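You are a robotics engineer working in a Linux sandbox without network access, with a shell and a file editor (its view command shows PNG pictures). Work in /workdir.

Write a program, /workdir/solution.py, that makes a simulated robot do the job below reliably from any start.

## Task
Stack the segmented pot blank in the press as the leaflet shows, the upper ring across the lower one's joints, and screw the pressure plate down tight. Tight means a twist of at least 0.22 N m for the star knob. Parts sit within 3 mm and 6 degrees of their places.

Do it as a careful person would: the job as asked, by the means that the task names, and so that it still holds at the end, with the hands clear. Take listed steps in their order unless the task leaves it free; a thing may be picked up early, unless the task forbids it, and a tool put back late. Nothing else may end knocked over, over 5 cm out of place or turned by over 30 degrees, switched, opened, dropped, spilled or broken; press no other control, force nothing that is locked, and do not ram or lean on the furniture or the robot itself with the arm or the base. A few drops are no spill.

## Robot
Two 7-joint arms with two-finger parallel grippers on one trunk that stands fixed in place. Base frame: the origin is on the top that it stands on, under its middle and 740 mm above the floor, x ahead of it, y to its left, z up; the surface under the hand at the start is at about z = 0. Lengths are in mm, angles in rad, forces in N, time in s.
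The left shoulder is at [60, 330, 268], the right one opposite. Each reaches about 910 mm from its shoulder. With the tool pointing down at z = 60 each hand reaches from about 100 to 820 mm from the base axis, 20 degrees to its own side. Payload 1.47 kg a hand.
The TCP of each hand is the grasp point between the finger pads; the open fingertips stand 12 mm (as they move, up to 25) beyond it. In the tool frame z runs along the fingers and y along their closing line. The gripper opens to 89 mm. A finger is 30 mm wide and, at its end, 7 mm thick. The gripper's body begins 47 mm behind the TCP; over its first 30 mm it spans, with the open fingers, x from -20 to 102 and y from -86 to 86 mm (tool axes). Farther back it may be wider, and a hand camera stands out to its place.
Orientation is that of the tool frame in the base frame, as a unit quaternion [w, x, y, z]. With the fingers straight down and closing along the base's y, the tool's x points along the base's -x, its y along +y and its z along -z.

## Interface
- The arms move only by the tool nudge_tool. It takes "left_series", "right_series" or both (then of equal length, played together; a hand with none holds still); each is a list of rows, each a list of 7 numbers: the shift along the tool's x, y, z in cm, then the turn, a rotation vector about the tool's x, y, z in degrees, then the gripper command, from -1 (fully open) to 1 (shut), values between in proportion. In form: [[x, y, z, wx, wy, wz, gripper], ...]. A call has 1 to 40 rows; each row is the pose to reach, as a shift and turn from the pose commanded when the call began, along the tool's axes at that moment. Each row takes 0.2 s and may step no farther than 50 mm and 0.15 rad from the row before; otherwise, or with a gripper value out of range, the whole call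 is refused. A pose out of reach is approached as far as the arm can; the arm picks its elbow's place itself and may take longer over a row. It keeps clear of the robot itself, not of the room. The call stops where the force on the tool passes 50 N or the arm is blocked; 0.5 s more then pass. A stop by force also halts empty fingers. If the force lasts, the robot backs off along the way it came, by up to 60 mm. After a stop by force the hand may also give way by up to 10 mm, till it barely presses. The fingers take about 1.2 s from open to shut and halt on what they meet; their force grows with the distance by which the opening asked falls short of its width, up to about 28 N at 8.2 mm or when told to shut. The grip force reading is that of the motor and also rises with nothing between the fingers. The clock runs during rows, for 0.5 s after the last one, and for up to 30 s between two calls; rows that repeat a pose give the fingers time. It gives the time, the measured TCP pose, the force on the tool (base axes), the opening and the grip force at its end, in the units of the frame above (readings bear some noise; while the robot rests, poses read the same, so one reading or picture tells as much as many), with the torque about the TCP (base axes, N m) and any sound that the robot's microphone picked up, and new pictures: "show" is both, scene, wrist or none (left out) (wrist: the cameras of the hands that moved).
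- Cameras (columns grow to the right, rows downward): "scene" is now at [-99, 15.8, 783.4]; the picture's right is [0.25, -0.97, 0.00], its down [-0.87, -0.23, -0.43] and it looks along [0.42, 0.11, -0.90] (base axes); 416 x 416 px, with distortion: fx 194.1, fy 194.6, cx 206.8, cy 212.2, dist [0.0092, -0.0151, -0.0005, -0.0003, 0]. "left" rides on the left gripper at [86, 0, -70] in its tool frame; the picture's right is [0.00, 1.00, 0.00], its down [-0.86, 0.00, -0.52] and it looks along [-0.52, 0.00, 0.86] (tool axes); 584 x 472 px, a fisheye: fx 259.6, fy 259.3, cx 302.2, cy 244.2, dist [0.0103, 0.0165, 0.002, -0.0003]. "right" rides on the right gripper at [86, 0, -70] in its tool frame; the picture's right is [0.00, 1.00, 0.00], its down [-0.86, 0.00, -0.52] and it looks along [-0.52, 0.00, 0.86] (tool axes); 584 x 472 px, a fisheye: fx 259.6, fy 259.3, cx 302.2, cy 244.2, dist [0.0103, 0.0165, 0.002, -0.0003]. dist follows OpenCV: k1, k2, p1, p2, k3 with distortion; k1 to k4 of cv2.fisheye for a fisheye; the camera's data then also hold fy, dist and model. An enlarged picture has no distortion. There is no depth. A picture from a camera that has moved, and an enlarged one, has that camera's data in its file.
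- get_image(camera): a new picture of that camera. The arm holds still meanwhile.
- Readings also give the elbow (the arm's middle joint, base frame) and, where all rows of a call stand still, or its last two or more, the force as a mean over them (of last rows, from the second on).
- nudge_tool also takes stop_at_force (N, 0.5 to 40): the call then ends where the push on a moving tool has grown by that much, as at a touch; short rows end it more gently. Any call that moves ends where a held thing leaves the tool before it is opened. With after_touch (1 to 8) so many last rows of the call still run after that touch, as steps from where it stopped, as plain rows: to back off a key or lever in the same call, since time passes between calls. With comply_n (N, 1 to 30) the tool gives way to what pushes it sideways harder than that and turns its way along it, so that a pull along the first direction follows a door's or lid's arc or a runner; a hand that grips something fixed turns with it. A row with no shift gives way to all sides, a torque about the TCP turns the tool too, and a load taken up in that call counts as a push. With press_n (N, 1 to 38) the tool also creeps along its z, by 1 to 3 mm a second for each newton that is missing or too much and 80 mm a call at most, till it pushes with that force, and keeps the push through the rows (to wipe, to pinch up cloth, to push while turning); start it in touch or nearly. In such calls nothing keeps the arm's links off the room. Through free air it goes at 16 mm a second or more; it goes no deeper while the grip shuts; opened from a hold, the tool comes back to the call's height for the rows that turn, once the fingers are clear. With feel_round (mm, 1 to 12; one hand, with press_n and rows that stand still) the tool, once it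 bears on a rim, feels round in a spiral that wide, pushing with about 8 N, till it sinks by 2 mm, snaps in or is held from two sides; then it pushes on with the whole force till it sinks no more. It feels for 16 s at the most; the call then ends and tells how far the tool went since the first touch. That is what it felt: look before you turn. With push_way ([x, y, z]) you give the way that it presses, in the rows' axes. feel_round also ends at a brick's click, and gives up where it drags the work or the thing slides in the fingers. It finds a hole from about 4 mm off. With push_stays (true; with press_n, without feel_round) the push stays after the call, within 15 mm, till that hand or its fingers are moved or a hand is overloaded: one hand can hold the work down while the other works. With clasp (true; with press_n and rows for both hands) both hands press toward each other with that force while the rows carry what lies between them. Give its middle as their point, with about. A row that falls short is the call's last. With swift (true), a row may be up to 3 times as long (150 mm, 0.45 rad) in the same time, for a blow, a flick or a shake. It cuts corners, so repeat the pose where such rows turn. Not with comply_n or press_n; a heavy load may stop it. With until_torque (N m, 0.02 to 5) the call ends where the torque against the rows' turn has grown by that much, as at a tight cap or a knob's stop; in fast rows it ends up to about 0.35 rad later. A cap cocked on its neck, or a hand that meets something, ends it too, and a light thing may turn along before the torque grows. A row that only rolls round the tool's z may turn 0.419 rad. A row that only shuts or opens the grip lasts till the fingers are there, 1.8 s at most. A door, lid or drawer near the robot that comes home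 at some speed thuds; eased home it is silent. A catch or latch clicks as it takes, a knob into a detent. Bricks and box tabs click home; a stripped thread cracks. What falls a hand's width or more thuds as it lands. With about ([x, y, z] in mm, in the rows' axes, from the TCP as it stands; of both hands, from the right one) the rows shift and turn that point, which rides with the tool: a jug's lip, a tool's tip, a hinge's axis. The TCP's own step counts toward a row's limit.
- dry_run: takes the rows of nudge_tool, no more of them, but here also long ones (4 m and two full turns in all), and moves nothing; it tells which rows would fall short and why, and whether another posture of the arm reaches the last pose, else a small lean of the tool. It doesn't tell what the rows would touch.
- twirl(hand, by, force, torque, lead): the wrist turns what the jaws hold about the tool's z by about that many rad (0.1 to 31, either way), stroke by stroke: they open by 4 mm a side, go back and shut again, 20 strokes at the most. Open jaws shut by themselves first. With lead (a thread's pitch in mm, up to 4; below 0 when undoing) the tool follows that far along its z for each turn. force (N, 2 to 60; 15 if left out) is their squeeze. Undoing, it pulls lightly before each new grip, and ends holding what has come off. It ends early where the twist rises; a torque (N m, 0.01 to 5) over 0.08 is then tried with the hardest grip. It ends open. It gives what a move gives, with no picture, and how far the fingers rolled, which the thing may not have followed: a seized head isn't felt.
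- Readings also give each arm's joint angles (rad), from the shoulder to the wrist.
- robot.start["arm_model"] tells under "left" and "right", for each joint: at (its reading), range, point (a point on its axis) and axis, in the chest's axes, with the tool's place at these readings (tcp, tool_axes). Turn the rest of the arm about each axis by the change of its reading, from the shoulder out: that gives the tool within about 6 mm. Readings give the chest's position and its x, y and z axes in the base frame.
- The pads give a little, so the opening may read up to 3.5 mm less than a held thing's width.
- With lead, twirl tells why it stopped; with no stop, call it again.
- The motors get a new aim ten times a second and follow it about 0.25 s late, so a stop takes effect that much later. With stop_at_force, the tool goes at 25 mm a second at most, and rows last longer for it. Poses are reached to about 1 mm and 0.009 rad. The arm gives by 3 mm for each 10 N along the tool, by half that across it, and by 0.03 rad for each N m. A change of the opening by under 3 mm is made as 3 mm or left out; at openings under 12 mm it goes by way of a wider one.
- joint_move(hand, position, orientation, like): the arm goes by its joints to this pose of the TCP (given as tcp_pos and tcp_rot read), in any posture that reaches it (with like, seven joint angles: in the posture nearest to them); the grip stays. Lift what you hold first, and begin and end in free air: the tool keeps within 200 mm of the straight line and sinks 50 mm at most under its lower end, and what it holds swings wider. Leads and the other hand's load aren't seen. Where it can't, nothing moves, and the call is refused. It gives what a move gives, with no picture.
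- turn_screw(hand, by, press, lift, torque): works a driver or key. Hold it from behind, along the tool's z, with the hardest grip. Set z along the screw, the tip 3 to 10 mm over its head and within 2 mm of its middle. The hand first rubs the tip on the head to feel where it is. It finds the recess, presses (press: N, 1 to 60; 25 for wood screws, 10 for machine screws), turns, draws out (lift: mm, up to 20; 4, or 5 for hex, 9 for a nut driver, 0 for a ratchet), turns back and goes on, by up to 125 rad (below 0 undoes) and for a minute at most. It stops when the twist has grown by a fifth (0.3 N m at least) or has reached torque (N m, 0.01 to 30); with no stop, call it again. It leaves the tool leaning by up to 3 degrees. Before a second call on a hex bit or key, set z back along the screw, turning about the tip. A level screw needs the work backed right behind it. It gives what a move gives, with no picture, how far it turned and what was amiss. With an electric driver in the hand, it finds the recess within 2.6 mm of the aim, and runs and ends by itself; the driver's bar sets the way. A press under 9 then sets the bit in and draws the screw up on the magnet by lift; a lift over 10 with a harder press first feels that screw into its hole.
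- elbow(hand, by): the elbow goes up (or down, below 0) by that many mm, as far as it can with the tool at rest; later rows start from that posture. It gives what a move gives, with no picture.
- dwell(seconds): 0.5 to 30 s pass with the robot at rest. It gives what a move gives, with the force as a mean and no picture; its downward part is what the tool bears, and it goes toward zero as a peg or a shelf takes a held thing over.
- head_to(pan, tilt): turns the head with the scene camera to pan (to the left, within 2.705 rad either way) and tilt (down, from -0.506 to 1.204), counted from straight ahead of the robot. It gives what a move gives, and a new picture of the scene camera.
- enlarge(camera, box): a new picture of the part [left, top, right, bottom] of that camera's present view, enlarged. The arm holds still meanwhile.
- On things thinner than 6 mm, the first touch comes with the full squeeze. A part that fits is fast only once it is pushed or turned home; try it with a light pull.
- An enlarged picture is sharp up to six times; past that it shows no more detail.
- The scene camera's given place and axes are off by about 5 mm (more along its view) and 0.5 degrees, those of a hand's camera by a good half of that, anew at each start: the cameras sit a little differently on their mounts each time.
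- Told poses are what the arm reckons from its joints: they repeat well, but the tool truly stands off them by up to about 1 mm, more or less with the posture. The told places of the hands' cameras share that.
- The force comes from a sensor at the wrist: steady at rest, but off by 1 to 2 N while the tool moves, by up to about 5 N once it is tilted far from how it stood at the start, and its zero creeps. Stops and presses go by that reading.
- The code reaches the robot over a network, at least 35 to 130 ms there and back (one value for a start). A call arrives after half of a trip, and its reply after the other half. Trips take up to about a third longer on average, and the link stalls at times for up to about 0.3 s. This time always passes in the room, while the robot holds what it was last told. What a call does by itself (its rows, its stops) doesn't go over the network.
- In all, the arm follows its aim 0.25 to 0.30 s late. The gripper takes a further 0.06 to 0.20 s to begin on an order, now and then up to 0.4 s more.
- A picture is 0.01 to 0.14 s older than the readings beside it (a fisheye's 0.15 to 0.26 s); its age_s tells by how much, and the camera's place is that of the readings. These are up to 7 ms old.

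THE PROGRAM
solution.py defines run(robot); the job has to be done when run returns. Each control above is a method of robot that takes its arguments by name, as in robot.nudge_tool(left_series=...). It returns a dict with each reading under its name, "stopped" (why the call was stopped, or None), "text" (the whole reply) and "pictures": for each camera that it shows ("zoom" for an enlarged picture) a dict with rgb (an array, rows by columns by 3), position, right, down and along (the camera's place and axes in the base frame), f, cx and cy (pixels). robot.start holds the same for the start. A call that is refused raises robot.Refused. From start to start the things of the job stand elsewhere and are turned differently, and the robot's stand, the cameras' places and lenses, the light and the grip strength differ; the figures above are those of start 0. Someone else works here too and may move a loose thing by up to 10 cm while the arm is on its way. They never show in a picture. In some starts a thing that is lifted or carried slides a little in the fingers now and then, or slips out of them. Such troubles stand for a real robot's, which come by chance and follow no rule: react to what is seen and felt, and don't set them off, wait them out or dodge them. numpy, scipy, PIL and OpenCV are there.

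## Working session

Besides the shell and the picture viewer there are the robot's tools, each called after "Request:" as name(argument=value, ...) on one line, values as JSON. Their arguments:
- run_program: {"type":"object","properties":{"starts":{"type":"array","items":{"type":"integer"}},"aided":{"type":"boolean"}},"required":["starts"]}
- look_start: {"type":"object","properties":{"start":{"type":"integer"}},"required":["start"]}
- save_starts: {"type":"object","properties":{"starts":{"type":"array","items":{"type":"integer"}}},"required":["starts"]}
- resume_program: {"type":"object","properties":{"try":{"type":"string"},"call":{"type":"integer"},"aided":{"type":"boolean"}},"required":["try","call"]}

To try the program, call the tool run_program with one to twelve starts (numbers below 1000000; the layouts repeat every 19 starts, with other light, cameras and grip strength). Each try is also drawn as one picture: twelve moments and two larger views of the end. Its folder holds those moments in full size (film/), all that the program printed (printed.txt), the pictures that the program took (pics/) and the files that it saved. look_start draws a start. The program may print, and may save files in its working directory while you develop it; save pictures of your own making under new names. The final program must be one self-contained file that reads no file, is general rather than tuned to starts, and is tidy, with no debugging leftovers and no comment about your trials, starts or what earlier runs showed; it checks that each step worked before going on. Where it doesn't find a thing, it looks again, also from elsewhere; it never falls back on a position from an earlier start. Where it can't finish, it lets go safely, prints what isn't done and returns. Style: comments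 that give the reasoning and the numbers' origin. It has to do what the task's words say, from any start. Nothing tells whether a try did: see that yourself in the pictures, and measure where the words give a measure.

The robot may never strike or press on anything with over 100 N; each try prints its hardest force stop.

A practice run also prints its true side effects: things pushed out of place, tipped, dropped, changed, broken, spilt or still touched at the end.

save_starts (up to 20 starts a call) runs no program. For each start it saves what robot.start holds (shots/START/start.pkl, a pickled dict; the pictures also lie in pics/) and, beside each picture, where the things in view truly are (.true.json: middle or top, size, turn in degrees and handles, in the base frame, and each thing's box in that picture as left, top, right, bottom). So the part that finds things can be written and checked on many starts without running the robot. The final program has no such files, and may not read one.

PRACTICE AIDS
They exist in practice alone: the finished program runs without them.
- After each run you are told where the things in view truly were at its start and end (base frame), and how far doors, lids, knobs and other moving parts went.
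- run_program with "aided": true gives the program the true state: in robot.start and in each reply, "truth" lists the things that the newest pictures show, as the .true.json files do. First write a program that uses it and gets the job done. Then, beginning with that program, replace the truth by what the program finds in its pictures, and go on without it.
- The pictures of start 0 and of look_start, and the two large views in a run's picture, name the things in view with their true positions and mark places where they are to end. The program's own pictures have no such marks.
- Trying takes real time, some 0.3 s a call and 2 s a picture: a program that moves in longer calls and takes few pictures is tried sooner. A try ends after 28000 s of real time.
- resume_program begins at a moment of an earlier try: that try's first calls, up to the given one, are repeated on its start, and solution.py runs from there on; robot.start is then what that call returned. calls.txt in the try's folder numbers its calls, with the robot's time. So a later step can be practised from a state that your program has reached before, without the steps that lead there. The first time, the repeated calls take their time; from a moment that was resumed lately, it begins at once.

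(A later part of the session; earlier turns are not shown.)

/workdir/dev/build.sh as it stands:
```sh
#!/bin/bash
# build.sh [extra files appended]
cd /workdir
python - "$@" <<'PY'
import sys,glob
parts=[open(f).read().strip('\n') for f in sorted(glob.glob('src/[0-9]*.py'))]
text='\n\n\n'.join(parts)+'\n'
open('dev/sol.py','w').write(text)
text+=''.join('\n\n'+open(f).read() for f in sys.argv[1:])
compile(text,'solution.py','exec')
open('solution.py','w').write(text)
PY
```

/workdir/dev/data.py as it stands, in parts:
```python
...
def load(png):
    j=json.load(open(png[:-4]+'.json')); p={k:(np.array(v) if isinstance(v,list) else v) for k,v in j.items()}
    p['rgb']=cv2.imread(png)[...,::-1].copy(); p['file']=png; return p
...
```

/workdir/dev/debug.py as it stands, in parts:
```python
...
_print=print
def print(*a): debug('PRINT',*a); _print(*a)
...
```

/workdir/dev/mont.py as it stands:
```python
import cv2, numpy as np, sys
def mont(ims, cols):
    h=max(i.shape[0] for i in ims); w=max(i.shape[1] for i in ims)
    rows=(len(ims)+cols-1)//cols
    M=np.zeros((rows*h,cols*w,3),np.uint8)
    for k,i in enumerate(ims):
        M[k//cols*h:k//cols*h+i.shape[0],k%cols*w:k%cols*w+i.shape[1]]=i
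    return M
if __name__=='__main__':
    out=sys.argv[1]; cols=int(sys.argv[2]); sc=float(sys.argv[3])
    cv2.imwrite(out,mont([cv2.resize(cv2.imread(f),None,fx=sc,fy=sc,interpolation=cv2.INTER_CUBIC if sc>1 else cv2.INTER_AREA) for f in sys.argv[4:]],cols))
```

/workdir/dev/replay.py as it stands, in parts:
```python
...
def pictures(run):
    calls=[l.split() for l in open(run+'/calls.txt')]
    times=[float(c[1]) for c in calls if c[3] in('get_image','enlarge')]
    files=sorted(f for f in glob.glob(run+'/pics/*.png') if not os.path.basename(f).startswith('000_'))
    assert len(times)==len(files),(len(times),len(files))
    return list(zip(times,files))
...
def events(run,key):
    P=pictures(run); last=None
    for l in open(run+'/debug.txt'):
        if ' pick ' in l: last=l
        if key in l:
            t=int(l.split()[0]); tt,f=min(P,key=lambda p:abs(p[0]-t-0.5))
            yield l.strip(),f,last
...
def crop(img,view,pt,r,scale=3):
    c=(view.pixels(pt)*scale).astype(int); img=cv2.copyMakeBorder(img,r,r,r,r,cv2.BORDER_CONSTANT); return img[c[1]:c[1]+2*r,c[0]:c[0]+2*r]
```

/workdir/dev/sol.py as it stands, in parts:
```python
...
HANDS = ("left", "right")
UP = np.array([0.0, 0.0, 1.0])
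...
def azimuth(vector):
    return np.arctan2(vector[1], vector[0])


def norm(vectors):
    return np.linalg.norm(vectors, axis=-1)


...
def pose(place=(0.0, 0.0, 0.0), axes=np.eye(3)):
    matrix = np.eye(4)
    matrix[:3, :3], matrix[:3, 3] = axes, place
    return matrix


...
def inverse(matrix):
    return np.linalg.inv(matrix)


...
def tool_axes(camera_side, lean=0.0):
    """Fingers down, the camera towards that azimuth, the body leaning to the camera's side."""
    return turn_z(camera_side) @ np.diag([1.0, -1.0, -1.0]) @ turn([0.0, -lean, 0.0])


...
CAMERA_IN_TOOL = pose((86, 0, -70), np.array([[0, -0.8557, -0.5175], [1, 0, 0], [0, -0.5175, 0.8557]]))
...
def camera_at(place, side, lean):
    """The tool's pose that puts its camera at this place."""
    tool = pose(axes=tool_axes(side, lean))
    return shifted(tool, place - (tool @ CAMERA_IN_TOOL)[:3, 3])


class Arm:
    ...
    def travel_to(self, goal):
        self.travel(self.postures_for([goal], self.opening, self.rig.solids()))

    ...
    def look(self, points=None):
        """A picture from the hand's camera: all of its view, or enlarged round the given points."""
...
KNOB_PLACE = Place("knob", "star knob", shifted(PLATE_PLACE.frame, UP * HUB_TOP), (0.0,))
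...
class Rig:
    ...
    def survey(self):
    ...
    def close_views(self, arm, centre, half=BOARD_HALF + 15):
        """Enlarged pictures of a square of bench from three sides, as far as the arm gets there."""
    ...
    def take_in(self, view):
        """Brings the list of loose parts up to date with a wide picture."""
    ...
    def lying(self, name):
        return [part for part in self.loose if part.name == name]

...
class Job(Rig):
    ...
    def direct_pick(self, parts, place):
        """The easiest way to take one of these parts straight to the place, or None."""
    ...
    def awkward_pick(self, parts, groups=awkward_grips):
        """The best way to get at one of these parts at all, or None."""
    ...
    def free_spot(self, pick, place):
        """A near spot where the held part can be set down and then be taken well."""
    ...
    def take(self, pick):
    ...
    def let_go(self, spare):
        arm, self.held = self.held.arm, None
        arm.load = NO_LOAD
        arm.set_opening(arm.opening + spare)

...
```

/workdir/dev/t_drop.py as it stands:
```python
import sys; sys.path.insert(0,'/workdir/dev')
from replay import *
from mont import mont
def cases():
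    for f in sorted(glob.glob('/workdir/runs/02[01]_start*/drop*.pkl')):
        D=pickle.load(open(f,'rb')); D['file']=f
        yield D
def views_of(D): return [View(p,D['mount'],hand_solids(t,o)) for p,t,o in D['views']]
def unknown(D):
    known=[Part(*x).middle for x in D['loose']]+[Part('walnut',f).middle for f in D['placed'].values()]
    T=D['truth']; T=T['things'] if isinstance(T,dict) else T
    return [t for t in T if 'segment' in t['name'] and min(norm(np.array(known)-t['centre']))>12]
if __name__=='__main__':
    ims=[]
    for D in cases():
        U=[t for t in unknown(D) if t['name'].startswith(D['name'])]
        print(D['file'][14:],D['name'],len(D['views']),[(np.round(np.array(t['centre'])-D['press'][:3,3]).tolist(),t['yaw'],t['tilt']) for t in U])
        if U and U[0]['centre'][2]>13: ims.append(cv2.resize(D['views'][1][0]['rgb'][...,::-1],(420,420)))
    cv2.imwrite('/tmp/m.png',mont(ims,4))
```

```bash
cd /workdir; grep -n -A200 "FILL star knob" runs/023_start2/debug.txt | grep -v "parked\|STOP nudge" | cut -c1-170 | head -60; python - <<'EOF'
import sys; sys.path.insert(0,'dev')
from replay import *
from mont import mont
run='runs/023_start2'
ims=[]
for key in ('pick knob','line up star'):
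    for l,f,_ in list(events(run,key))[:4]:
        im=cv2.imread(f); ims.append(cv2.resize(im[150:450,150:450],None,fx=1.3,fy=1.3,interpolation=cv2.INTER_CUBIC))
cv2.imwrite('/tmp/m.png',mont(ims,4))
EOF
```

```text
305:1057 FILL star knob
306-1062 pick knob right <1.05 0.00 0.00 8.00> 61.00 0.00 (360.3 155.2 -0.0 | 0.0 -0.0 44.4) 3.10
307-1073 gripped 43.90 [0.4 -0.3 0.6] [0.0 0.1 0.7]
308-1077 DROP 59.88 star knob
309-1078 PRINT At the star knob: the knob slipped out of the fingers.
310-1095     press (-0.1 0.1 0.0 | -0.0 0.0 0.0) 0.83
311:1095 FILL star knob
312-1106 REFUSED it found no way there; nothing moved right <2.61 -1.00 0.04 2.87 -0.04 1.44 -0.74> <2.78 0.13 -0.56 2.35 -0.39 1.03 -0.67> [-94.9 0.8 91.1] gaps 71.57 40
313-1107 REFUSED it found no way there; nothing moved right <2.62 -0.43 -0.19 2.61 -0.18 1.23 -0.74> <2.78 0.13 -0.56 2.35 -0.39 1.03 -0.67> [-94.9 0.8 91.1] gaps 86.72 4
314-1109 REFUSED it found no way there; nothing moved right <2.53 -0.14 -0.22 2.48 -0.26 1.12 -0.73> <2.78 0.13 -0.56 2.35 -0.39 1.03 -0.67> [-94.9 0.8 91.1] gaps 57.20 4
315-1113 pick knob right <3.14 0.50 0.00 8.00> 55.00 3.76 (-79.1 -0.4 0.0 | -0.0 -0.0 0.0) 1.18
316-1113 PRINT At the star knob: what lies there is no knob.
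318:1153 FILL star knob
320-1169 pick knob right <3.14 0.00 0.00 8.00> 61.00 0.50 (438.3 -70.2 0.0 | -0.0 0.0 12.3) 1.86
321-1179 gripped 44.50 [0.5 0.1 0.4] [0.0 0.3 1.1]
322-1187 line up star knob slid (0.0 0.1 1.3 | -0.1 0.1 0.0) 1.29
323-1187 PRINT At the star knob: the knob has shifted too far in the fingers.
325-1192 PRINT At the star knob: the knob slipped out of the fingers.
326-1217     press (-0.2 0.0 0.0 | -0.0 0.0 -0.0) 0.83
327:1217 FILL star knob
328-1222 pick knob right <3.14 0.00 0.00 8.00> 61.00 0.00 (357.0 -117.5 0.0 | 0.0 0.0 6.0) 1.79
329-1228 gripped 43.60 [0.2 0.3 0.4] [0.2 0.3 0.9]
330-1230 STOP joint_move stopped (right hand): the held thing left the tool 0 <[357.0 -117.3 94.7] [0.1 0.4 0.4]>
331-1230 PRINT At the star knob: the knob slipped out of the fingers.
332:1234 FILL star knob
333-1238 pick knob right <3.14 0.00 0.00 8.00> 61.00 0.00 (356.5 -123.4 0.0 | 0.0 0.0 5.9) 1.79
334-1246 gripped 43.60 [-0.8 -0.3 0.2] [-0.1 -0.1 0.6]
335-1255 line up star knob slid (0.1 0.0 0.6 | 0.0 0.1 -0.0) 1.34
336-1255 PRINT At the star knob: the knob has shifted too far in the fingers.
339-1264 put aside (360.0 -115.9 -0.0 | -0.0 -0.0 -176.0) [0.1 -0.3 0.3]
340-1291     press (-0.1 0.0 0.0 | -0.0 0.0 -0.0) 0.84
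341:1291 FILL star knob
342-1296 pick knob right <3.14 0.00 0.00 8.00> 61.00 0.00 (357.7 -116.9 0.0 | -0.0 0.0 6.2) 1.83
343-1304 gripped 43.90 [0.2 -0.2 0.5] [0.3 0.0 0.6]
344-1313 line up star knob slid (-0.0 0.0 0.9 | 0.0 0.0 -0.0) 1.24
345-1313 PRINT At the star knob: the knob has shifted too far in the fingers.
348-1323 put aside (360.0 -115.9 -0.0 | -0.0 -0.0 -176.3) [0.4 0.5 0.5]
349-1350     press (0.0 0.0 0.0 | -0.0 0.0 -0.0) 0.88
350:1350 FILL star knob
351-1355 pick knob right <3.14 0.00 0.00 8.00> 61.00 0.00 (357.8 -116.6 -0.0 | -0.0 0.0 6.2) 1.77
352-1364 gripped 44.50 [-0.3 -0.3 -0.1] [0.3 0.1 1.1]
353-1373 line up star knob slid (0.0 0.1 1.4 | -0.1 0.1 -0.0) 1.26
354-1373 PRINT At the star knob: the knob has shifted too far in the fingers.
355-1373 PRINT Giving up: the star knob has had its 16 tries.
358-1381 put aside (360.0 -115.9 -0.0 | -0.0 -0.0 -176.0) [-0.2 0.4 -0.0]
360-1392 PRINT Not done: star knob, screwing the knob tight.
```

View /tmp/m.png

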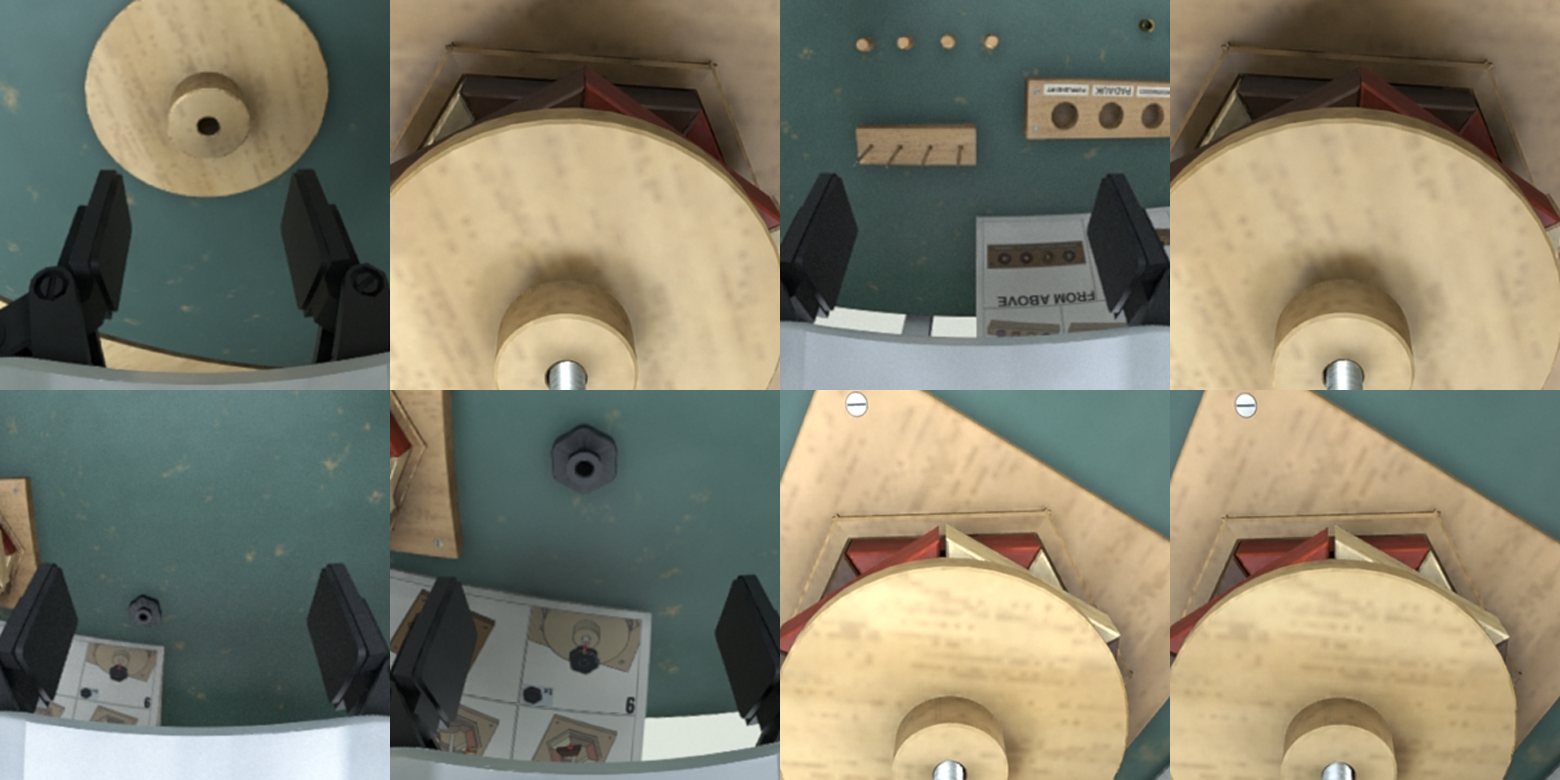

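```bash
cd /workdir; sed -i "s|files=sorted(f for f in glob.glob(run+'/pics/\*.png') if not os.path.basename(f).startswith('000_'))|files=sorted((f for f in glob.glob(run+'/pics/*.png') if not os.path.basename(f).startswith('000_')),key=lambda f:int(os.path.basename(f).split('_')[0]))|" dev/replay.py; grep -n "files=" dev/replay.py
cat > dev/drops4.py <<'EOF'
def _dump(job,arm,views,name,file,**more):
    import pickle
    robot=job.robot
    r=robot.get_image(camera=arm.hand)
    pickle.dump(dict(name=str(name),views=[(v.lens,v.told@inverse(CAMERA_IN_TOOL),arm.opening) for v in views],mount=arm.mount,press=arm.press,leaflet=job.leaflet,wall=job.wall,span=job.span,truth=r['truth'],
        loose=[(p.name,p.frame,p.doubt) for p in job.loose],placed={q.title:p.frame for q,p in job.placed.items()},
        start={k_:robot.start[k_] for k_ in robot.start if k_!='pictures'},lens={h:dict(robot.start['pictures'][h],rgb=np.zeros((472,584,0))) for h in HANDS},
        arms={h:(a.press,a.mount) for h,a in job.arms.items()},**more),open(file,'wb'))
    return r['truth']
def _true(T,name):
    T=T['things'] if isinstance(T,dict) else T
    return next((t for t in T if name in t['name']),None)
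def run(robot):
    job=Job(robot); job.survey()
    rng=np.random.default_rng(int(abs(robot.start['left_tcp_pos'][0]*1000+robot.start['right_tcp_pos'][1]*77)))
    n=0
    for _ in range(6):
      try:
        pick=job.direct_pick(job.lying('knob'),KNOB_PLACE) or job.awkward_pick(job.lying('knob'))
        job.take(pick); arm=pick.arm
        down=job.free_spot(pick,None); spot=down.part.middle
        arm.travel_to(pose(spot+rng.uniform(90,170)*UP,tool_axes(rng.uniform(0,7),rng.uniform(-.15,.15)))); job.let_go(40)
        arm.travel_to(camera_at(np.r_[spot[:2],330],np.pi,-.3)); wide=arm.look()
        t=_true(robot.get_image(camera=arm.hand)['truth'],'knob'); _print(t, spot.round())
        if t is None: break
        c=np.array(t['centre'])*[1,1,0]
        arm.travel_to(pose(c+75*UP,tool_axes(azimuth(arm.kinematics.shoulder-c)))); near=arm.look()
        views=job.close_views(arm,c,half=80)
        _dump(job,arm,[wide,near]+views,'knob','knob%d.pkl'%n,spot=c); n+=1
        if t['tilt']>5: break
        job.take_in(near)
      except Trouble as e:
        _print('trouble',e)
        if job.held: job.let_go(60)
EOF
dev/build.sh dev/debug.py dev/drops4.py
```

```text
9:    files=sorted((f for f in glob.glob(run+'/pics/*.png') if not os.path.basename(f).startswith('000_')),key=lambda f:int(os.path.basename(f).split('_')[0]))
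```

Request:
run_program(starts=[0,2,3,4,5,6,7,8,9,11,12,13], aided=true)

```text
start 0: the program ran to its end; ended at 110 s after 67 calls; force stops 0; side effects: none; picture: runs/024_start0/film.png
truly, at the start (base frame, mm): walnut segment middle [159.0, 233.0, 11.0], turned 84.0 degrees; walnut segment middle [456.0, -66.0, 11.0], turned 136.0 degrees; maple segment middle [190.0, 137.0, 11.0], turned -125.0 degrees; maple segment middle [236.0, -57.0, 11.0], turned -82.0 degrees; padauk segment middle [352.0, 35.0, 11.0], turned -105.0 degrees; padauk segment middle [115.0, 431.0, 11.0], turned 113.0 degrees; walnut segment middle [222.0, -144.0, 11.0], turned 136.0 degrees; walnut segment middle [104.0, 146.0, 11.0], turned 39.0 degrees; maple segment middle [217.0, 633.0, 11.0], turned -6.0 degrees; maple segment middle [423.0, 31.0, 11.0], turned -40.0 degrees; padauk segment middle [321.0, 406.0, 11.0], turned -30.0 degrees; padauk segment middle [368.0, 481.0, 11.0], turned -141.0 degrees; pressure plate middle [311.0, -281.0, 16.0], turned -23.0 degrees; star knob middle [408.0, 349.0, 12.0], turned 141.0 degrees; leaflet middle [631.0, 221.0, 133.0], turned -90.0 degrees
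truly, at the end (base frame, mm): walnut segment middle [159.0, 233.0, 11.0], turned 84.0 degrees; walnut segment middle [456.0, -66.0, 11.0], turned 136.0 degrees; maple segment middle [190.0, 137.0, 11.0], turned -125.0 degrees; maple segment middle [236.0, -57.0, 11.0], turned -82.0 degrees; padauk segment middle [352.0, 35.0, 11.0], turned -105.0 degrees; padauk segment middle [115.0, 431.0, 11.0], turned 113.0 degrees; walnut segment middle [222.0, -144.0, 11.0], turned 136.0 degrees; walnut segment middle [104.0, 146.0, 11.0], turned 39.0 degrees; maple segment middle [217.0, 633.0, 11.0], turned -6.0 degrees; maple segment middle [423.0, 31.0, 11.0], turned -40.0 degrees; padauk segment middle [321.0, 406.0, 11.0], turned -30.0 degrees; padauk segment middle [368.0, 481.0, 11.0], turned -141.0 degrees; pressure plate middle [311.0, -281.0, 16.0], turned -23.0 degrees; star knob middle [486.0, 289.0, 12.0], turned 5.0 degrees; leaflet middle [631.0, 221.0, 133.0], turned -90.0 degrees
{'name': 'star knob', 'centre': [486.0, 289.0, 12.0], 'size': [44.0, 44.0, 24.0], 'yaw': 5.0, 'tilt': 180, 'foot_top_z': [0.0, 24.0]} [450. 366.  12.]

start 2: the program ran to its end; ended at 206 s after 134 calls; force stops 0; side effects: none; picture: runs/024_start2/film.png
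truly, at the start (base frame, mm): walnut segment middle [304.0, -84.0, 11.0], turned 117.0 degrees; walnut segment middle [563.0, -582.0, 11.0], turned -36.0 degrees; maple segment middle [213.0, -268.0, 11.0], turned 130.0 degrees; maple segment middle [115.0, -567.0, 11.0], turned -121.0 degrees; padauk segment middle [205.0, -731.0, 11.0], turned 95.0 degrees; padauk segment middle [202.0, 39.0, 11.0], turned 18.0 degrees; walnut segment middle [360.0, -604.0, 11.0], turned -68.0 degrees; walnut segment middle [195.0, -439.0, 11.0], turned 143.0 degrees; maple segment middle [64.0, -127.0, 11.0], turned -56.0 degrees; maple segment middle [477.0, -547.0, 11.0], turned 99.0 degrees; padauk segment middle [442.0, 80.0, 11.0], turned -8.0 degrees; padauk segment middle [194.0, -171.0, 11.0], turned -160.0 degrees; pressure plate middle [340.0, -725.0, 16.0], turned 90.0 degrees; star knob middle [361.0, 155.0, 12.0], turned 108.0 degrees; leaflet middle [578.0, -265.0, 133.0], turned -95.0 degrees; steel spike middle [410.0, 340.0, 52.0], turned 90.0 degrees
truly, at the end (base frame, mm): walnut segment middle [304.0, -84.0, 11.0], turned 117.0 degrees; walnut segment middle [563.0, -582.0, 11.0], turned -36.0 degrees; maple segment middle [213.0, -268.0, 11.0], turned 130.0 degrees; padauk segment middle [202.0, 39.0, 11.0], turned 18.0 degrees; walnut segment middle [360.0, -604.0, 11.0], turned -68.0 degrees; walnut segment middle [195.0, -439.0, 11.0], turned 143.0 degrees; maple segment middle [64.0, -127.0, 11.0], turned -56.0 degrees; maple segment middle [477.0, -547.0, 11.0], turned 99.0 degrees; padauk segment middle [442.0, 80.0, 11.0], turned -8.0 degrees; padauk segment middle [194.0, -171.0, 11.0], turned -160.0 degrees; pressure plate middle [340.0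, -725.0, 16.0], turned 90.0 degrees; star knob middle [276.0, 81.0, 12.0], turned -17.0 degrees; cork guard middle [275.0, 335.0, 12.0], turned 90.0 degrees; steel spike middle [410.0, 340.0, 52.0], turned 90.0 degrees; cork guard middle [275.0, 390.0, 12.0], turned 90.0 degrees; steel spike middle [410.0, 380.0, 52.0], turned 90.0 degrees
{'name': 'star knob', 'centre': [352.0, 157.0, 12.0], 'size': [44.0, 44.0, 24.0], 'yaw': -158.0, 'tilt': 0, 'foot_top_z': [0.0, 24.0]} [360. 158.  12.]
{'name': 'star knob', 'centre': [360.0, 158.0, 12.0], 'size': [44.0, 44.0, 24.0], 'yaw': -49.0, 'tilt': 0, 'foot_top_z': [0.0, 24.0]} [360. 158.  12.]
{'name': 'star knob', 'centre': [276.0, 81.0, 12.0], 'size': [44.0, 44.0, 24.0], 'yaw': -17.0, 'tilt': 180, 'foot_top_z': [0.0, 24.0]} [360. 158.  12.]

start 3: the program crashed; ended at 97 s after 53 calls; force stops 0; side effects: none; picture: runs/024_start3/film.png
truly, at the start (base frame, mm): walnut segment middle [146.0, 537.0, 11.0], turned -54.0 degrees; walnut segment middle [169.0, -235.0, 11.0], turned 35.0 degrees; maple segment middle [464.0, 286.0, 11.0], turned 75.0 degrees; maple segment middle [301.0, 16.0, 11.0], turned -48.0 degrees; padauk segment middle [127.0, 120.0, 11.0], turned -177.0 degrees; padauk segment middle [405.0, 618.0, 11.0], turned -155.0 degrees; walnut segment middle [191.0, -69.0, 11.0], turned -19.0 degrees; walnut segment middle [383.0, -24.0, 11.0], turned 45.0 degrees; maple segment middle [425.0, 404.0, 11.0], turned 78.0 degrees; maple segment middle [181.0, 55.0, 11.0], turned -144.0 degrees; padauk segment middle [181.0, 393.0, 11.0], turned 35.0 degrees; padauk segment middle [169.0, 267.0, 11.0], turned -168.0 degrees; pressure plate middle [418.0, -227.0, 16.0], turned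 -70.0 degrees; star knob middle [303.0, 455.0, 12.0], turned -53.0 degrees; leaflet middle [621.0, 212.0, 133.0], turned -92.0 degrees
truly, at the end (base frame, mm): walnut segment middle [146.0, 537.0, 11.0], turned -54.0 degrees; walnut segment middle [169.0, -235.0, 11.0], turned 35.0 degrees; maple segment middle [464.0, 286.0, 11.0], turned 75.0 degrees; maple segment middle [301.0, 16.0, 11.0], turned -48.0 degrees; padauk segment middle [127.0, 120.0, 11.0], turned -177.0 degrees; padauk segment middle [405.0, 618.0, 11.0], turned -155.0 degrees; walnut segment middle [191.0, -69.0, 11.0], turned -19.0 degrees; walnut segment middle [383.0, -24.0, 11.0], turned 45.0 degrees; maple segment middle [425.0, 404.0, 11.0], turned 78.0 degrees; maple segment middle [181.0, 55.0, 11.0], turned -144.0 degrees; padauk segment middle [181.0, 393.0, 11.0], turned 35.0 degrees; padauk segment middle [169.0, 267.0, 11.0], turned -168.0 degrees; pressure plate middle [418.0, -227.0, 16.0], turned -70.0 degrees; star knob middle [365.0, 484.0, 12.0], turned -50.0 degrees; cork guard middle [275.0, 835.0, 12.0], turned 90.0 degrees; leaflet middle [621.0, 212.0, 133.0], turned -92.0 degrees
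trouble the fingers missed the knob
trouble the knob is not where it was
Traceback (most recent call last):
  File "solution.py", line 1967, in run
    job.take(pick); arm=pick.arm
    ~~~~~~~~^^^^^^
  File "solution.py", line 1593, in take
    arm, part, grip = pick.arm, pick.part, pick.grip
                      ^^^^^^^^
AttributeError: 'NoneType' object has no attribute 'arm'

start 4: the program ran to its end; ended at 114 s after 68 calls; force stops 0; side effects: none; picture: runs/024_start4/film.png
truly, at the start (base frame, mm): walnut segment middle [522.0, 453.0, 11.0], turned -128.0 degrees; walnut segment middle [200.0, -13.0, 11.0], turned 22.0 degrees; maple segment middle [121.0, 417.0, 11.0], turned 158.0 degrees; maple segment middle [174.0, -135.0, 11.0], turned 75.0 degrees; padauk segment middle [151.0, 87.0, 11.0], turned 21.0 degrees; padauk segment middle [367.0, 302.0, 11.0], turned -100.0 degrees; walnut segment middle [276.0, -217.0, 11.0], turned -16.0 degrees; walnut segment middle [449.0, -169.0, 11.0], turned -146.0 degrees; maple segment middle [280.0, 408.0, 11.0], turned 153.0 degrees; maple segment middle [388.0, -82.0, 11.0], turned -28.0 degrees; padauk segment middle [484.0, 201.0, 11.0], turned -80.0 degrees; padauk segment middle [200.0, 191.0, 11.0], turned 74.0 degrees; pressure plate middle [340.0, -369.0, 16.0], turned -72.0 degrees; star knob middle [400.0, 460.0, 12.0], turned -157.0 degrees; leaflet middle [625.0, 74.0, 133.0], turned -88.0 degrees
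truly, at the end (base frame, mm): walnut segment middle [522.0, 453.0, 11.0], turned -128.0 degrees; walnut segment middle [200.0, -13.0, 11.0], turned 22.0 degrees; maple segment middle [121.0, 417.0, 11.0], turned 158.0 degrees; maple segment middle [174.0, -135.0, 11.0], turned 75.0 degrees; padauk segment middle [151.0, 87.0, 11.0], turned 21.0 degrees; padauk segment middle [367.0, 302.0, 11.0], turned -100.0 degrees; walnut segment middle [276.0, -217.0, 11.0], turned -16.0 degrees; walnut segment middle [449.0, -169.0, 11.0], turned -146.0 degrees; maple segment middle [280.0, 408.0, 11.0], turned 153.0 degrees; maple segment middle [388.0, -82.0, 11.0], turned -28.0 degrees; padauk segment middle [484.0, 201.0, 11.0], turned -80.0 degrees; padauk segment middle [200.0, 191.0, 11.0], turned 74.0 degrees; pressure plate middle [340.0, -369.0, 16.0], turned -72.0 degrees; star knob middle [463.0, 480.0, 12.0], turned 171.0 degrees; steel spike middle [410.0, 740.0, 52.0], turned 90.0 degrees; steel spike middle [410.0, 780.0, 52.0], turned 90.0 degrees
{'name': 'star knob', 'centre': [463.0, 480.0, 12.0], 'size': [44.0, 44.0, 24.0], 'yaw': 171.0, 'tilt': 180, 'foot_top_z': [0.0, 24.0]} [390. 460.  12.]

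start 5: the program ran to its end; ended at 115 s after 72 calls; force stops 0; side effects: none; picture: runs/024_start5/film.png
truly, at the start (base frame, mm): walnut segment middle [200.0, 358.0, 11.0], turned 149.0 degrees; walnut segment middle [129.0, -160.0, 11.0], turned 132.0 degrees; maple segment middle [273.0, 533.0, 11.0], turned -142.0 degrees; maple segment middle [193.0, -75.0, 11.0], turned 164.0 degrees; padauk segment middle [293.0, -38.0, 11.0], turned -71.0 degrees; padauk segment middle [444.0, 386.0, 11.0], turned -139.0 degrees; walnut segment middle [395.0, -88.0, 11.0], turned 82.0 degrees; walnut segment middle [458.0, 19.0, 11.0], turned -42.0 degrees; maple segment middle [437.0, 630.0, 11.0], turned 92.0 degrees; maple segment middle [200.0, 198.0, 11.0], turned 81.0 degrees; padauk segment middle [426.0, 498.0, 11.0], turned -167.0 degrees; padauk segment middle [280.0, 465.0, 11.0], turned 177.0 degrees; pressure plate middle [382.0, -220.0, 16.0], turned 94.0 degrees; star knob middle [341.0, 384.0, 12.0], turned 81.0 degrees; leaflet middle [624.0, 190.0, 133.0], turned -90.0 degrees
truly, at the end (base frame, mm): walnut segment middle [200.0, 358.0, 11.0], turned 149.0 degrees; walnut segment middle [129.0, -160.0, 11.0], turned 132.0 degrees; maple segment middle [273.0, 533.0, 11.0], turned -142.0 degrees; maple segment middle [193.0, -75.0, 11.0], turned 164.0 degrees; padauk segment middle [293.0, -38.0, 11.0], turned -71.0 degrees; padauk segment middle [444.0, 386.0, 11.0], turned -139.0 degrees; walnut segment middle [395.0, -88.0, 11.0], turned 82.0 degrees; walnut segment middle [458.0, 19.0, 11.0], turned -42.0 degrees; maple segment middle [437.0, 630.0, 11.0], turned 92.0 degrees; maple segment middle [200.0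, 198.0, 11.0], turned 81.0 degrees; padauk segment middle [440.0, 513.0, 11.0], turned 172.0 degrees; padauk segment middle [280.0, 465.0, 11.0], turned 177.0 degrees; pressure plate middle [382.0, -220.0, 16.0], turned 94.0 degrees; star knob middle [380.0, 477.0, 12.0], turned 136.0 degrees; steel spike middle [410.0, 840.0, 52.0], turned 90.0 degrees; leaflet middle [624.0, 190.0, 133.0], turned -90.0 degrees
{'name': 'star knob', 'centre': [380.0, 477.0, 12.0], 'size': [44.0, 44.0, 24.0], 'yaw': 136.0, 'tilt': 180, 'foot_top_z': [0.0, 24.0]} [360. 429.  12.]

start 6: the program crashed; ended at 92 s after 53 calls; force stops 0; side effects: none; picture: runs/024_start6/film.png
truly, at the start (base frame, mm): walnut segment middle [466.0, -77.0, 11.0], turned 83.0 degrees; walnut segment middle [155.0, -96.0, 11.0], turned 59.0 degrees; maple segment middle [376.0, 178.0, 11.0], turned -6.0 degrees; maple segment middle [422.0, -222.0, 11.0], turned -6.0 degrees; padauk segment middle [365.0, -313.0, 11.0], turned 155.0 degrees; padauk segment middle [366.0, -130.0, 11.0], turned -45.0 degrees; walnut segment middle [195.0, -14.0, 11.0], turned -154.0 degrees; walnut segment middle [65.0, -162.0, 11.0], turned 90.0 degrees; maple segment middle [281.0, 430.0, 11.0], turned -21.0 degrees; maple segment middle [289.0, -214.0, 11.0], turned -119.0 degrees; padauk segment middle [149.0, 69.0, 11.0], turned -21.0 degrees; padauk segment middle [557.0, 271.0, 11.0], turned -95.0 degrees; pressure plate middle [271.0, -455.0, 16.0], turned -121.0 degrees; star knob middle [301.0, 242.0, 12.0], turned 12.0 degrees; leaflet middle [628.0, -34.0, 133.0], turned -91.0 degrees
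truly, at the end (base frame, mm): walnut segment middle [466.0, -77.0, 11.0], turned 83.0 degrees; walnut segment middle [155.0, -96.0, 11.0], turned 59.0 degrees; maple segment middle [376.0, 178.0, 11.0], turned -6.0 degrees; maple segment middle [422.0, -222.0, 11.0], turned -6.0 degrees; padauk segment middle [365.0, -313.0, 11.0], turned 155.0 degrees; padauk segment middle [366.0, -130.0, 11.0], turned -45.0 degrees; walnut segment middle [195.0, -14.0, 11.0], turned -154.0 degrees; walnut segment middle [65.0, -162.0, 11.0], turned 90.0 degrees; maple segment middle [281.0, 430.0, 11.0], turned -21.0 degrees; maple segment middle [289.0, -214.0, 11.0], turned -119.0 degrees; padauk segment middle [149.0, 69.0, 11.0], turned -21.0 degrees; padauk segment middle [557.0, 271.0, 11.0], turned -95.0 degrees; pressure plate middle [271.0, -455.0, 16.0], turned -121.0 degrees; star knob middle [441.0, 268.0, 12.0], turned -160.0 degrees; cork guard middle [275.0, 745.0, 12.0], turned 90.0 degrees; cork guard middle [275.0, 690.0, 12.0], turned 90.0 degrees
trouble the right arm cannot reach a pose
Traceback (most recent call last):
  File "solution.py", line 1967, in run
    job.take(pick); arm=pick.arm
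    ~~~~~~~~^^^^^^
  File "solution.py", line 1593, in take
    arm, part, grip = pick.arm, pick.part, pick.grip
                      ^^^^^^^^
AttributeError: 'NoneType' object has no attribute 'arm'

start 7: the program crashed; ended at 145 s after 88 calls; force stops 0; side effects: none; picture: runs/024_start7/film.png
truly, at the start (base frame, mm): walnut segment middle [308.0, 428.0, 11.0], turned 87.0 degrees; walnut segment middle [441.0, -5.0, 11.0], turned -53.0 degrees; maple segment middle [487.0, 562.0, 11.0], turned 35.0 degrees; maple segment middle [302.0, 20.0, 11.0], turned 45.0 degrees; padauk segment middle [471.0, 232.0, 11.0], turned 133.0 degrees; padauk segment middle [196.0, 81.0, 11.0], turned 56.0 degrees; walnut segment middle [305.0, -70.0, 11.0], turned 119.0 degrees; walnut segment middle [72.0, 85.0, 11.0], turned 56.0 degrees; maple segment middle [300.0, 586.0, 11.0], turned 66.0 degrees; maple segment middle [340.0, -272.0, 11.0], turned 92.0 degrees; padauk segment middle [149.0, 173.0, 11.0], turned 122.0 degrees; padauk segment middle [373.0, 378.0, 11.0], turned 84.0 degrees; pressure plate middle [539.0, -146.0, 16.0], turned 71.0 degrees; star knob middle [512.0, 444.0, 12.0], turned -29.0 degrees; leaflet middle [617.0, 173.0, 133.0], turned -90.0 degrees
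truly, at the end (base frame, mm): walnut segment middle [308.0, 428.0, 11.0], turned 87.0 degrees; walnut segment middle [441.0, -5.0, 11.0], turned -53.0 degrees; maple segment middle [487.0, 562.0, 11.0], turned 35.0 degrees; maple segment middle [302.0, 20.0, 11.0], turned 45.0 degrees; padauk segment middle [471.0, 232.0, 11.0], turned 133.0 degrees; padauk segment middle [196.0, 81.0, 11.0], turned 56.0 degrees; walnut segment middle [305.0, -70.0, 11.0], turned 119.0 degrees; walnut segment middle [72.0, 85.0, 11.0], turned 56.0 degrees; maple segment middle [300.0, 586.0, 11.0], turned 66.0 degrees; maple segment middle [340.0, -272.0, 11.0], turned 92.0 degrees; padauk segment middle [149.0, 173.0, 11.0], turned 122.0 degrees; padauk segment middle [373.0, 378.0, 11.0], turned 84.0 degrees; pressure plate middle [539.0, -146.0, 16.0], turned 71.0 degrees; star knob middle [562.0, 413.0, 12.0], turned 179.0 degrees; leaflet middle [617.0, 173.0, 133.0], turned -90.0 degrees; steel spike middle [410.0, 840.0, 52.0], turned 90.0 degrees
{'name': 'star knob', 'centre': [508.0, 466.0, 12.0], 'size': [44.0, 44.0, 24.0], 'yaw': 110.0, 'tilt': 0, 'foot_top_z': [0.0, 24.0]} [510. 466.  12.]
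{'name': 'star knob', 'centre': [562.0, 413.0, 12.0], 'size': [44.0, 44.0, 24.0], 'yaw': 179.0, 'tilt': 180, 'foot_top_z': [0.0, 24.0]} [510. 466.  12.]
trouble the left arm cannot reach a pose
Traceback (most recent call last):
  File "solution.py", line 1967, in run
    job.take(pick); arm=pick.arm
    ~~~~~~~~^^^^^^
  File "solution.py", line 1593, in take
    arm, part, grip = pick.arm, pick.part, pick.grip
                      ^^^^^^^^
AttributeError: 'NoneType' object has no attribute 'arm'

start 8: the program ran to its end; ended at 117 s after 68 calls; force stops 0; side effects: none; picture: runs/024_start8/film.png
truly, at the start (base frame, mm): walnut segment middle [478.0, 433.0, 11.0], turned -73.0 degrees; walnut segment middle [519.0, -169.0, 11.0], turned 126.0 degrees; maple segment middle [208.0, 172.0, 11.0], turned -145.0 degrees; maple segment middle [190.0, -19.0, 11.0], turned -136.0 degrees; padauk segment middle [347.0, -79.0, 11.0], turned 81.0 degrees; padauk segment middle [393.0, 435.0, 11.0], turned 25.0 degrees; walnut segment middle [206.0, -181.0, 11.0], turned -149.0 degrees; walnut segment middle [420.0, -270.0, 11.0], turned -25.0 degrees; maple segment middle [292.0, 284.0, 11.0], turned 54.0 degrees; maple segment middle [436.0, -103.0, 11.0], turned -76.0 degrees; padauk segment middle [180.0, 295.0, 11.0], turned -75.0 degrees; padauk segment middle [433.0, 253.0, 11.0], turned 18.0 degrees; pressure plate middle [279.0, -344.0, 16.0], turned -151.0 degrees; star knob middle [279.0, 446.0, 12.0], turned -25.0 degrees; leaflet middle [613.0, 161.0, 133.0], turned -92.0 degrees
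truly, at the end (base frame, mm): walnut segment middle [478.0, 433.0, 11.0], turned -73.0 degrees; walnut segment middle [519.0, -169.0, 11.0], turned 126.0 degrees; maple segment middle [208.0, 172.0, 11.0], turned -145.0 degrees; maple segment middle [190.0, -19.0, 11.0], turned -136.0 degrees; padauk segment middle [347.0, -79.0, 11.0], turned 81.0 degrees; padauk segment middle [393.0, 435.0, 11.0], turned 25.0 degrees; walnut segment middle [206.0, -181.0, 11.0], turned -149.0 degrees; walnut segment middle [420.0, -270.0, 11.0], turned -25.0 degrees; maple segment middle [292.0, 284.0, 11.0], turned 54.0 degrees; maple segment middle [436.0, -103.0, 11.0], turned -76.0 degrees; padauk segment middle [180.0, 295.0, 11.0], turned -75.0 degrees; padauk segment middle [433.0, 253.0, 11.0], turned 18.0 degrees; pressure plate middle [279.0, -344.0, 16.0], turned -151.0 degrees; star knob middle [203.0, 455.0, 12.0], turned -135.0 degrees; cork guard middle [275.0, 735.0, 12.0], turned 90.0 degrees; steel spike middle [410.0, 740.0, 52.0], turned 90.0 degrees
{'name': 'star knob', 'centre': [270.0, 432.0, 12.0], 'size': [44.0, 44.0, 24.0], 'yaw': -137.0, 'tilt': 180, 'foot_top_z': [0.0, 24.0]} [300. 485.  12.]

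start 9: the program ran to its end; ended at 116 s after 70 calls; force stops 0; side effects: none; picture: runs/024_start9/film.png
truly, at the start (base frame, mm): walnut segment middle [477.0, 344.0, 11.0], turned 102.0 degrees; walnut segment middle [252.0, -25.0, 11.0], turned -5.0 degrees; maple segment middle [185.0, 304.0, 11.0], turned 126.0 degrees; maple segment middle [468.0, -214.0, 11.0], turned 62.0 degrees; padauk segment middle [305.0, 321.0, 11.0], turned 49.0 degrees; padauk segment middle [224.0, 406.0, 11.0], turned -15.0 degrees; walnut segment middle [140.0, 207.0, 11.0], turned 140.0 degrees; walnut segment middle [548.0, 2.0, 11.0], turned -175.0 degrees; maple segment middle [313.0, 474.0, 11.0], turned -20.0 degrees; maple segment middle [137.0, 40.0, 11.0], turned 92.0 degrees; padauk segment middle [303.0, 661.0, 11.0], turned 106.0 degrees; padauk segment middle [392.0, 390.0, 11.0], turned 89.0 degrees; pressure plate middle [266.0, -287.0, 16.0], turned 176.0 degrees; star knob middle [129.0, 575.0, 12.0], turned -93.0 degrees; leaflet middle [614.0, 277.0, 133.0], turned -88.0 degrees
truly, at the end (base frame, mm): walnut segment middle [477.0, 344.0, 11.0], turned 102.0 degrees; walnut segment middle [252.0, -25.0, 11.0], turned -5.0 degrees; maple segment middle [185.0, 304.0, 11.0], turned 126.0 degrees; maple segment middle [468.0, -214.0, 11.0], turned 62.0 degrees; padauk segment middle [305.0, 321.0, 11.0], turned 49.0 degrees; padauk segment middle [224.0, 406.0, 11.0], turned -15.0 degrees; walnut segment middle [140.0, 207.0, 11.0], turned 140.0 degrees; walnut segment middle [548.0, 2.0, 11.0], turned -175.0 degrees; maple segment middle [313.0, 474.0, 11.0], turned -20.0 degrees; maple segment middle [137.0, 40.0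, 11.0], turned 92.0 degrees; padauk segment middle [303.0, 661.0, 11.0], turned 106.0 degrees; padauk segment middle [392.0, 390.0, 11.0], turned 89.0 degrees; pressure plate middle [266.0, -287.0, 16.0], turned 176.0 degrees; star knob middle [81.0, 597.0, 12.0], turned 137.0 degrees; cork guard middle [275.0, 835.0, 12.0], turned 90.0 degrees
{'name': 'star knob', 'centre': [81.0, 597.0, 12.0], 'size': [44.0, 44.0, 24.0], 'yaw': 137.0, 'tilt': 180, 'foot_top_z': [0.0, 24.0]} [150. 633.  12.]

start 11: the program crashed; ended at 96 s after 54 calls; force stops 0; side effects: none; picture: runs/024_start11/film.png
truly, at the start (base frame, mm): walnut segment middle [210.0, 103.0, 11.0], turned 99.0 degrees; walnut segment middle [330.0, -280.0, 11.0], turned -81.0 degrees; maple segment middle [504.0, 250.0, 11.0], turned 135.0 degrees; maple segment middle [18.0, -221.0, 11.0], turned -109.0 degrees; padauk segment middle [159.0, -248.0, 11.0], turned -105.0 degrees; padauk segment middle [474.0, 55.0, 11.0], turned -96.0 degrees; walnut segment middle [206.0, 15.0, 11.0], turned -94.0 degrees; walnut segment middle [466.0, -280.0, 11.0], turned -121.0 degrees; maple segment middle [162.0, 192.0, 11.0], turned 88.0 degrees; maple segment middle [319.0, -450.0, 11.0], turned 22.0 degrees; padauk segment middle [330.0, 159.0, 11.0], turned 150.0 degrees; padauk segment middle [336.0, 28.0, 11.0], turned 5.0 degrees; pressure plate middle [299.0, -617.0, 16.0], turned -97.0 degrees; star knob middle [329.0, 282.0, 12.0], turned -169.0 degrees; leaflet middle [629.0, -184.0, 133.0], turned -89.0 degrees
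truly, at the end (base frame, mm): walnut segment middle [210.0, 103.0, 11.0], turned 99.0 degrees; walnut segment middle [330.0, -280.0, 11.0], turned -81.0 degrees; maple segment middle [504.0, 250.0, 11.0], turned 135.0 degrees; maple segment middle [18.0, -221.0, 11.0], turned -109.0 degrees; padauk segment middle [159.0, -248.0, 11.0], turned -105.0 degrees; padauk segment middle [474.0, 55.0, 11.0], turned -96.0 degrees; walnut segment middle [206.0, 15.0, 11.0], turned -94.0 degrees; walnut segment middle [466.0, -280.0, 11.0], turned -121.0 degrees; maple segment middle [162.0, 192.0, 11.0], turned 88.0 degrees; maple segment middle [319.0, -450.0, 11.0], turned 22.0 degrees; padauk segment middle [330.0, 159.0, 11.0], turned 150.0 degrees; padauk segment middle [336.0, 28.0, 11.0], turned 5.0 degrees; pressure plate middle [299.0, -617.0, 16.0], turned -97.0 degrees; star knob middle [450.0, 366.0, 12.0], turned -124.0 degrees; steel spike middle [410.0, 540.0, 52.0], turned 90.0 degrees; cork guard middle [275.0, 535.0, 12.0], turned 90.0 degrees
trouble the right arm cannot reach a pose
Traceback (most recent call last):
  File "solution.py", line 1967, in run
    job.take(pick); arm=pick.arm
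    ~~~~~~~~^^^^^^
  File "solution.py", line 1593, in take
    arm, part, grip = pick.arm, pick.part, pick.grip
                      ^^^^^^^^
AttributeError: 'NoneType' object has no attribute 'arm'

start 12: the program ran to its end; ended at 107 s after 71 calls; force stops 0; side effects: none; picture: runs/024_start12/film.png
truly, at the start (base frame, mm): walnut segment middle [163.0, 263.0, 11.0], turned 10.0 degrees; walnut segment middle [434.0, -184.0, 11.0], turned -54.0 degrees; maple segment middle [214.0, 126.0, 11.0], turned -88.0 degrees; maple segment middle [276.0, -340.0, 11.0], turned -70.0 degrees; padauk segment middle [300.0, -239.0, 11.0], turned -7.0 degrees; padauk segment middle [421.0, 157.0, 11.0], turned 130.0 degrees; walnut segment middle [268.0, -147.0, 11.0], turned 119.0 degrees; walnut segment middle [190.0, -266.0, 11.0], turned 55.0 degrees; maple segment middle [311.0, 142.0, 11.0], turned 59.0 degrees; maple segment middle [135.0, 2.0, 11.0], turned -122.0 degrees; padauk segment middle [79.0, 114.0, 11.0], turned 33.0 degrees; padauk segment middle [293.0, 417.0, 11.0], turned -172.0 degrees; pressure plate middle [456.0, -439.0, 16.0], turned -109.0 degrees; star knob middle [372.0, 270.0, 12.0], turned 74.0 degrees; leaflet middle [621.0, -79.0, 133.0], turned -92.0 degrees
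truly, at the end (base frame, mm): walnut segment middle [163.0, 263.0, 11.0], turned 10.0 degrees; walnut segment middle [434.0, -184.0, 11.0], turned -54.0 degrees; maple segment middle [214.0, 126.0, 11.0], turned -88.0 degrees; maple segment middle [276.0, -340.0, 11.0], turned -70.0 degrees; padauk segment middle [300.0, -239.0, 11.0], turned -7.0 degrees; padauk segment middle [421.0, 157.0, 11.0], turned 130.0 degrees; walnut segment middle [268.0, -147.0, 11.0], turned 119.0 degrees; walnut segment middle [190.0, -266.0, 11.0], turned 55.0 degrees; maple segment middle [311.0, 142.0, 11.0], turned 59.0 degrees; maple segment middle [135.0, 2.0, 11.0], turned -122.0 degrees; padauk segment middle [79.0, 114.0, 11.0], turned 33.0 degrees; padauk segment middle [293.0, 417.0, 11.0], turned -172.0 degrees; pressure plate middle [456.0, -439.0, 16.0], turned -109.0 degrees; star knob middle [410.0, 244.0, 12.0], turned 42.0 degrees; cork guard middle [275.0, 635.0, 12.0], turned 90.0 degrees; leaflet middle [621.0, -79.0, 133.0], turned -92.0 degrees
{'name': 'star knob', 'centre': [410.0, 244.0, 12.0], 'size': [44.0, 44.0, 24.0], 'yaw': 42.0, 'tilt': 180, 'foot_top_z': [0.0, 24.0]} [360. 298.  12.]

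start 13: the program ran to its end; ended at 105 s after 66 calls; force stops 0; side effects: none; picture: runs/024_start13/film.png
truly, at the start (base frame, mm): walnut segment middle [220.0, 170.0, 11.0], turned -151.0 degrees; walnut segment middle [76.0, -196.0, 11.0], turned -149.0 degrees; maple segment middle [177.0, 398.0, 11.0], turned 67.0 degrees; maple segment middle [17.0, -105.0, 11.0], turned -115.0 degrees; padauk segment middle [352.0, -199.0, 11.0], turned 33.0 degrees; padauk segment middle [116.0, 189.0, 11.0], turned -122.0 degrees; walnut segment middle [144.0, -113.0, 11.0], turned -71.0 degrees; walnut segment middle [347.0, -115.0, 11.0], turned 67.0 degrees; maple segment middle [346.0, 301.0, 11.0], turned -178.0 degrees; maple segment middle [375.0, 217.0, 11.0], turned -104.0 degrees; padauk segment middle [437.0, 297.0, 11.0], turned 83.0 degrees; padauk segment middle [139.0, 10.0, 11.0], turned 8.0 degrees; pressure plate middle [270.0, -444.0, 16.0], turned -36.0 degrees; star knob middle [431.0, 515.0, 12.0], turned -123.0 degrees; leaflet middle [555.0, 2.0, 133.0], turned -90.0 degrees
truly, at the end (base frame, mm): walnut segment middle [220.0, 170.0, 11.0], turned -151.0 degrees; walnut segment middle [76.0, -196.0, 11.0], turned -149.0 degrees; maple segment middle [177.0, 398.0, 11.0], turned 67.0 degrees; maple segment middle [17.0, -105.0, 11.0], turned -115.0 degrees; padauk segment middle [352.0, -199.0, 11.0], turned 33.0 degrees; padauk segment middle [116.0, 189.0, 11.0], turned -122.0 degrees; walnut segment middle [144.0, -113.0, 11.0], turned -71.0 degrees; walnut segment middle [347.0, -115.0, 11.0], turned 67.0 degrees; maple segment middle [346.0, 301.0, 11.0], turned -178.0 degrees; maple segment middle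 [375.0, 217.0, 11.0], turned -104.0 degrees; padauk segment middle [437.0, 297.0, 11.0], turned 83.0 degrees; padauk segment middle [139.0, 10.0, 11.0], turned 8.0 degrees; pressure plate middle [270.0, -444.0, 16.0], turned -36.0 degrees; star knob middle [489.0, 559.0, 12.0], turned 70.0 degrees; steel spike middle [360.0, 690.0, 52.0], turned 90.0 degrees; steel spike middle [360.0, 730.0, 52.0], turned 90.0 degrees
{'name': 'star knob', 'centre': [489.0, 559.0, 12.0], 'size': [44.0, 44.0, 24.0], 'yaw': 70.0, 'tilt': 180, 'foot_top_z': [0.0, 24.0]} [420. 506.  12.]
```

```bash
cd /workdir; cat > dev/t_k1.py <<'EOF'
import sys; sys.path.insert(0,'/workdir/dev')
from t_s5 import *
def kcases(pat='runs/024_start*/knob*.pkl'):
    for f in sorted(glob.glob(pat)):
        D=pickle.load(open(f,'rb')); D['file']=f; T=D['truth']; T=T['things'] if isinstance(T,dict) else T
        D['t']=next((t for t in T if 'knob' in t['name']),None); yield D
if __name__=='__main__':
    ims=[]
    for D in list(kcases())[:4]:
        V=views_of(D); print(D['file'],len(V),D['t'])
        for v in V[:5]:
            s=150/ (30*v.lens['f']/norm(v.eye-D['spot']))
            big=cv2.resize(v.lens['rgb'][...,::-1],None,fx=s,fy=s,interpolation=cv2.INTER_CUBIC)
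            c=crop(big,v,D['spot']+12*UP,150,s); ims.append(np.clip(c*1.8,0,255).astype(np.uint8))
        ims+=[ims[-1]*0]*(5-len(V))
    cv2.imwrite('/tmp/m.png',mont(ims,5))
EOF
python dev/t_k1.py
```

```text
runs/024_start0/knob0.pkl 5 {'name': 'star knob', 'centre': [486.0, 289.0, 12.0], 'size': [44.0, 44.0, 24.0], 'yaw': 5.0, 'tilt': 180, 'foot_top_z': [0.0, 24.0]}
runs/024_start12/knob0.pkl 5 {'name': 'star knob', 'centre': [410.0, 244.0, 12.0], 'size': [44.0, 44.0, 24.0], 'yaw': 42.0, 'tilt': 180, 'foot_top_z': [0.0, 24.0]}
runs/024_start13/knob0.pkl 3 {'name': 'star knob', 'centre': [489.0, 559.0, 12.0], 'size': [44.0, 44.0, 24.0], 'yaw': 70.0, 'tilt': 180, 'foot_top_z': [0.0, 24.0]}
runs/024_start2/knob0.pkl 5 {'name': 'star knob', 'centre': [352.0, 157.0, 12.0], 'size': [44.0, 44.0, 24.0], 'yaw': -158.0, 'tilt': 0, 'foot_top_z': [0.0, 24.0]}
```

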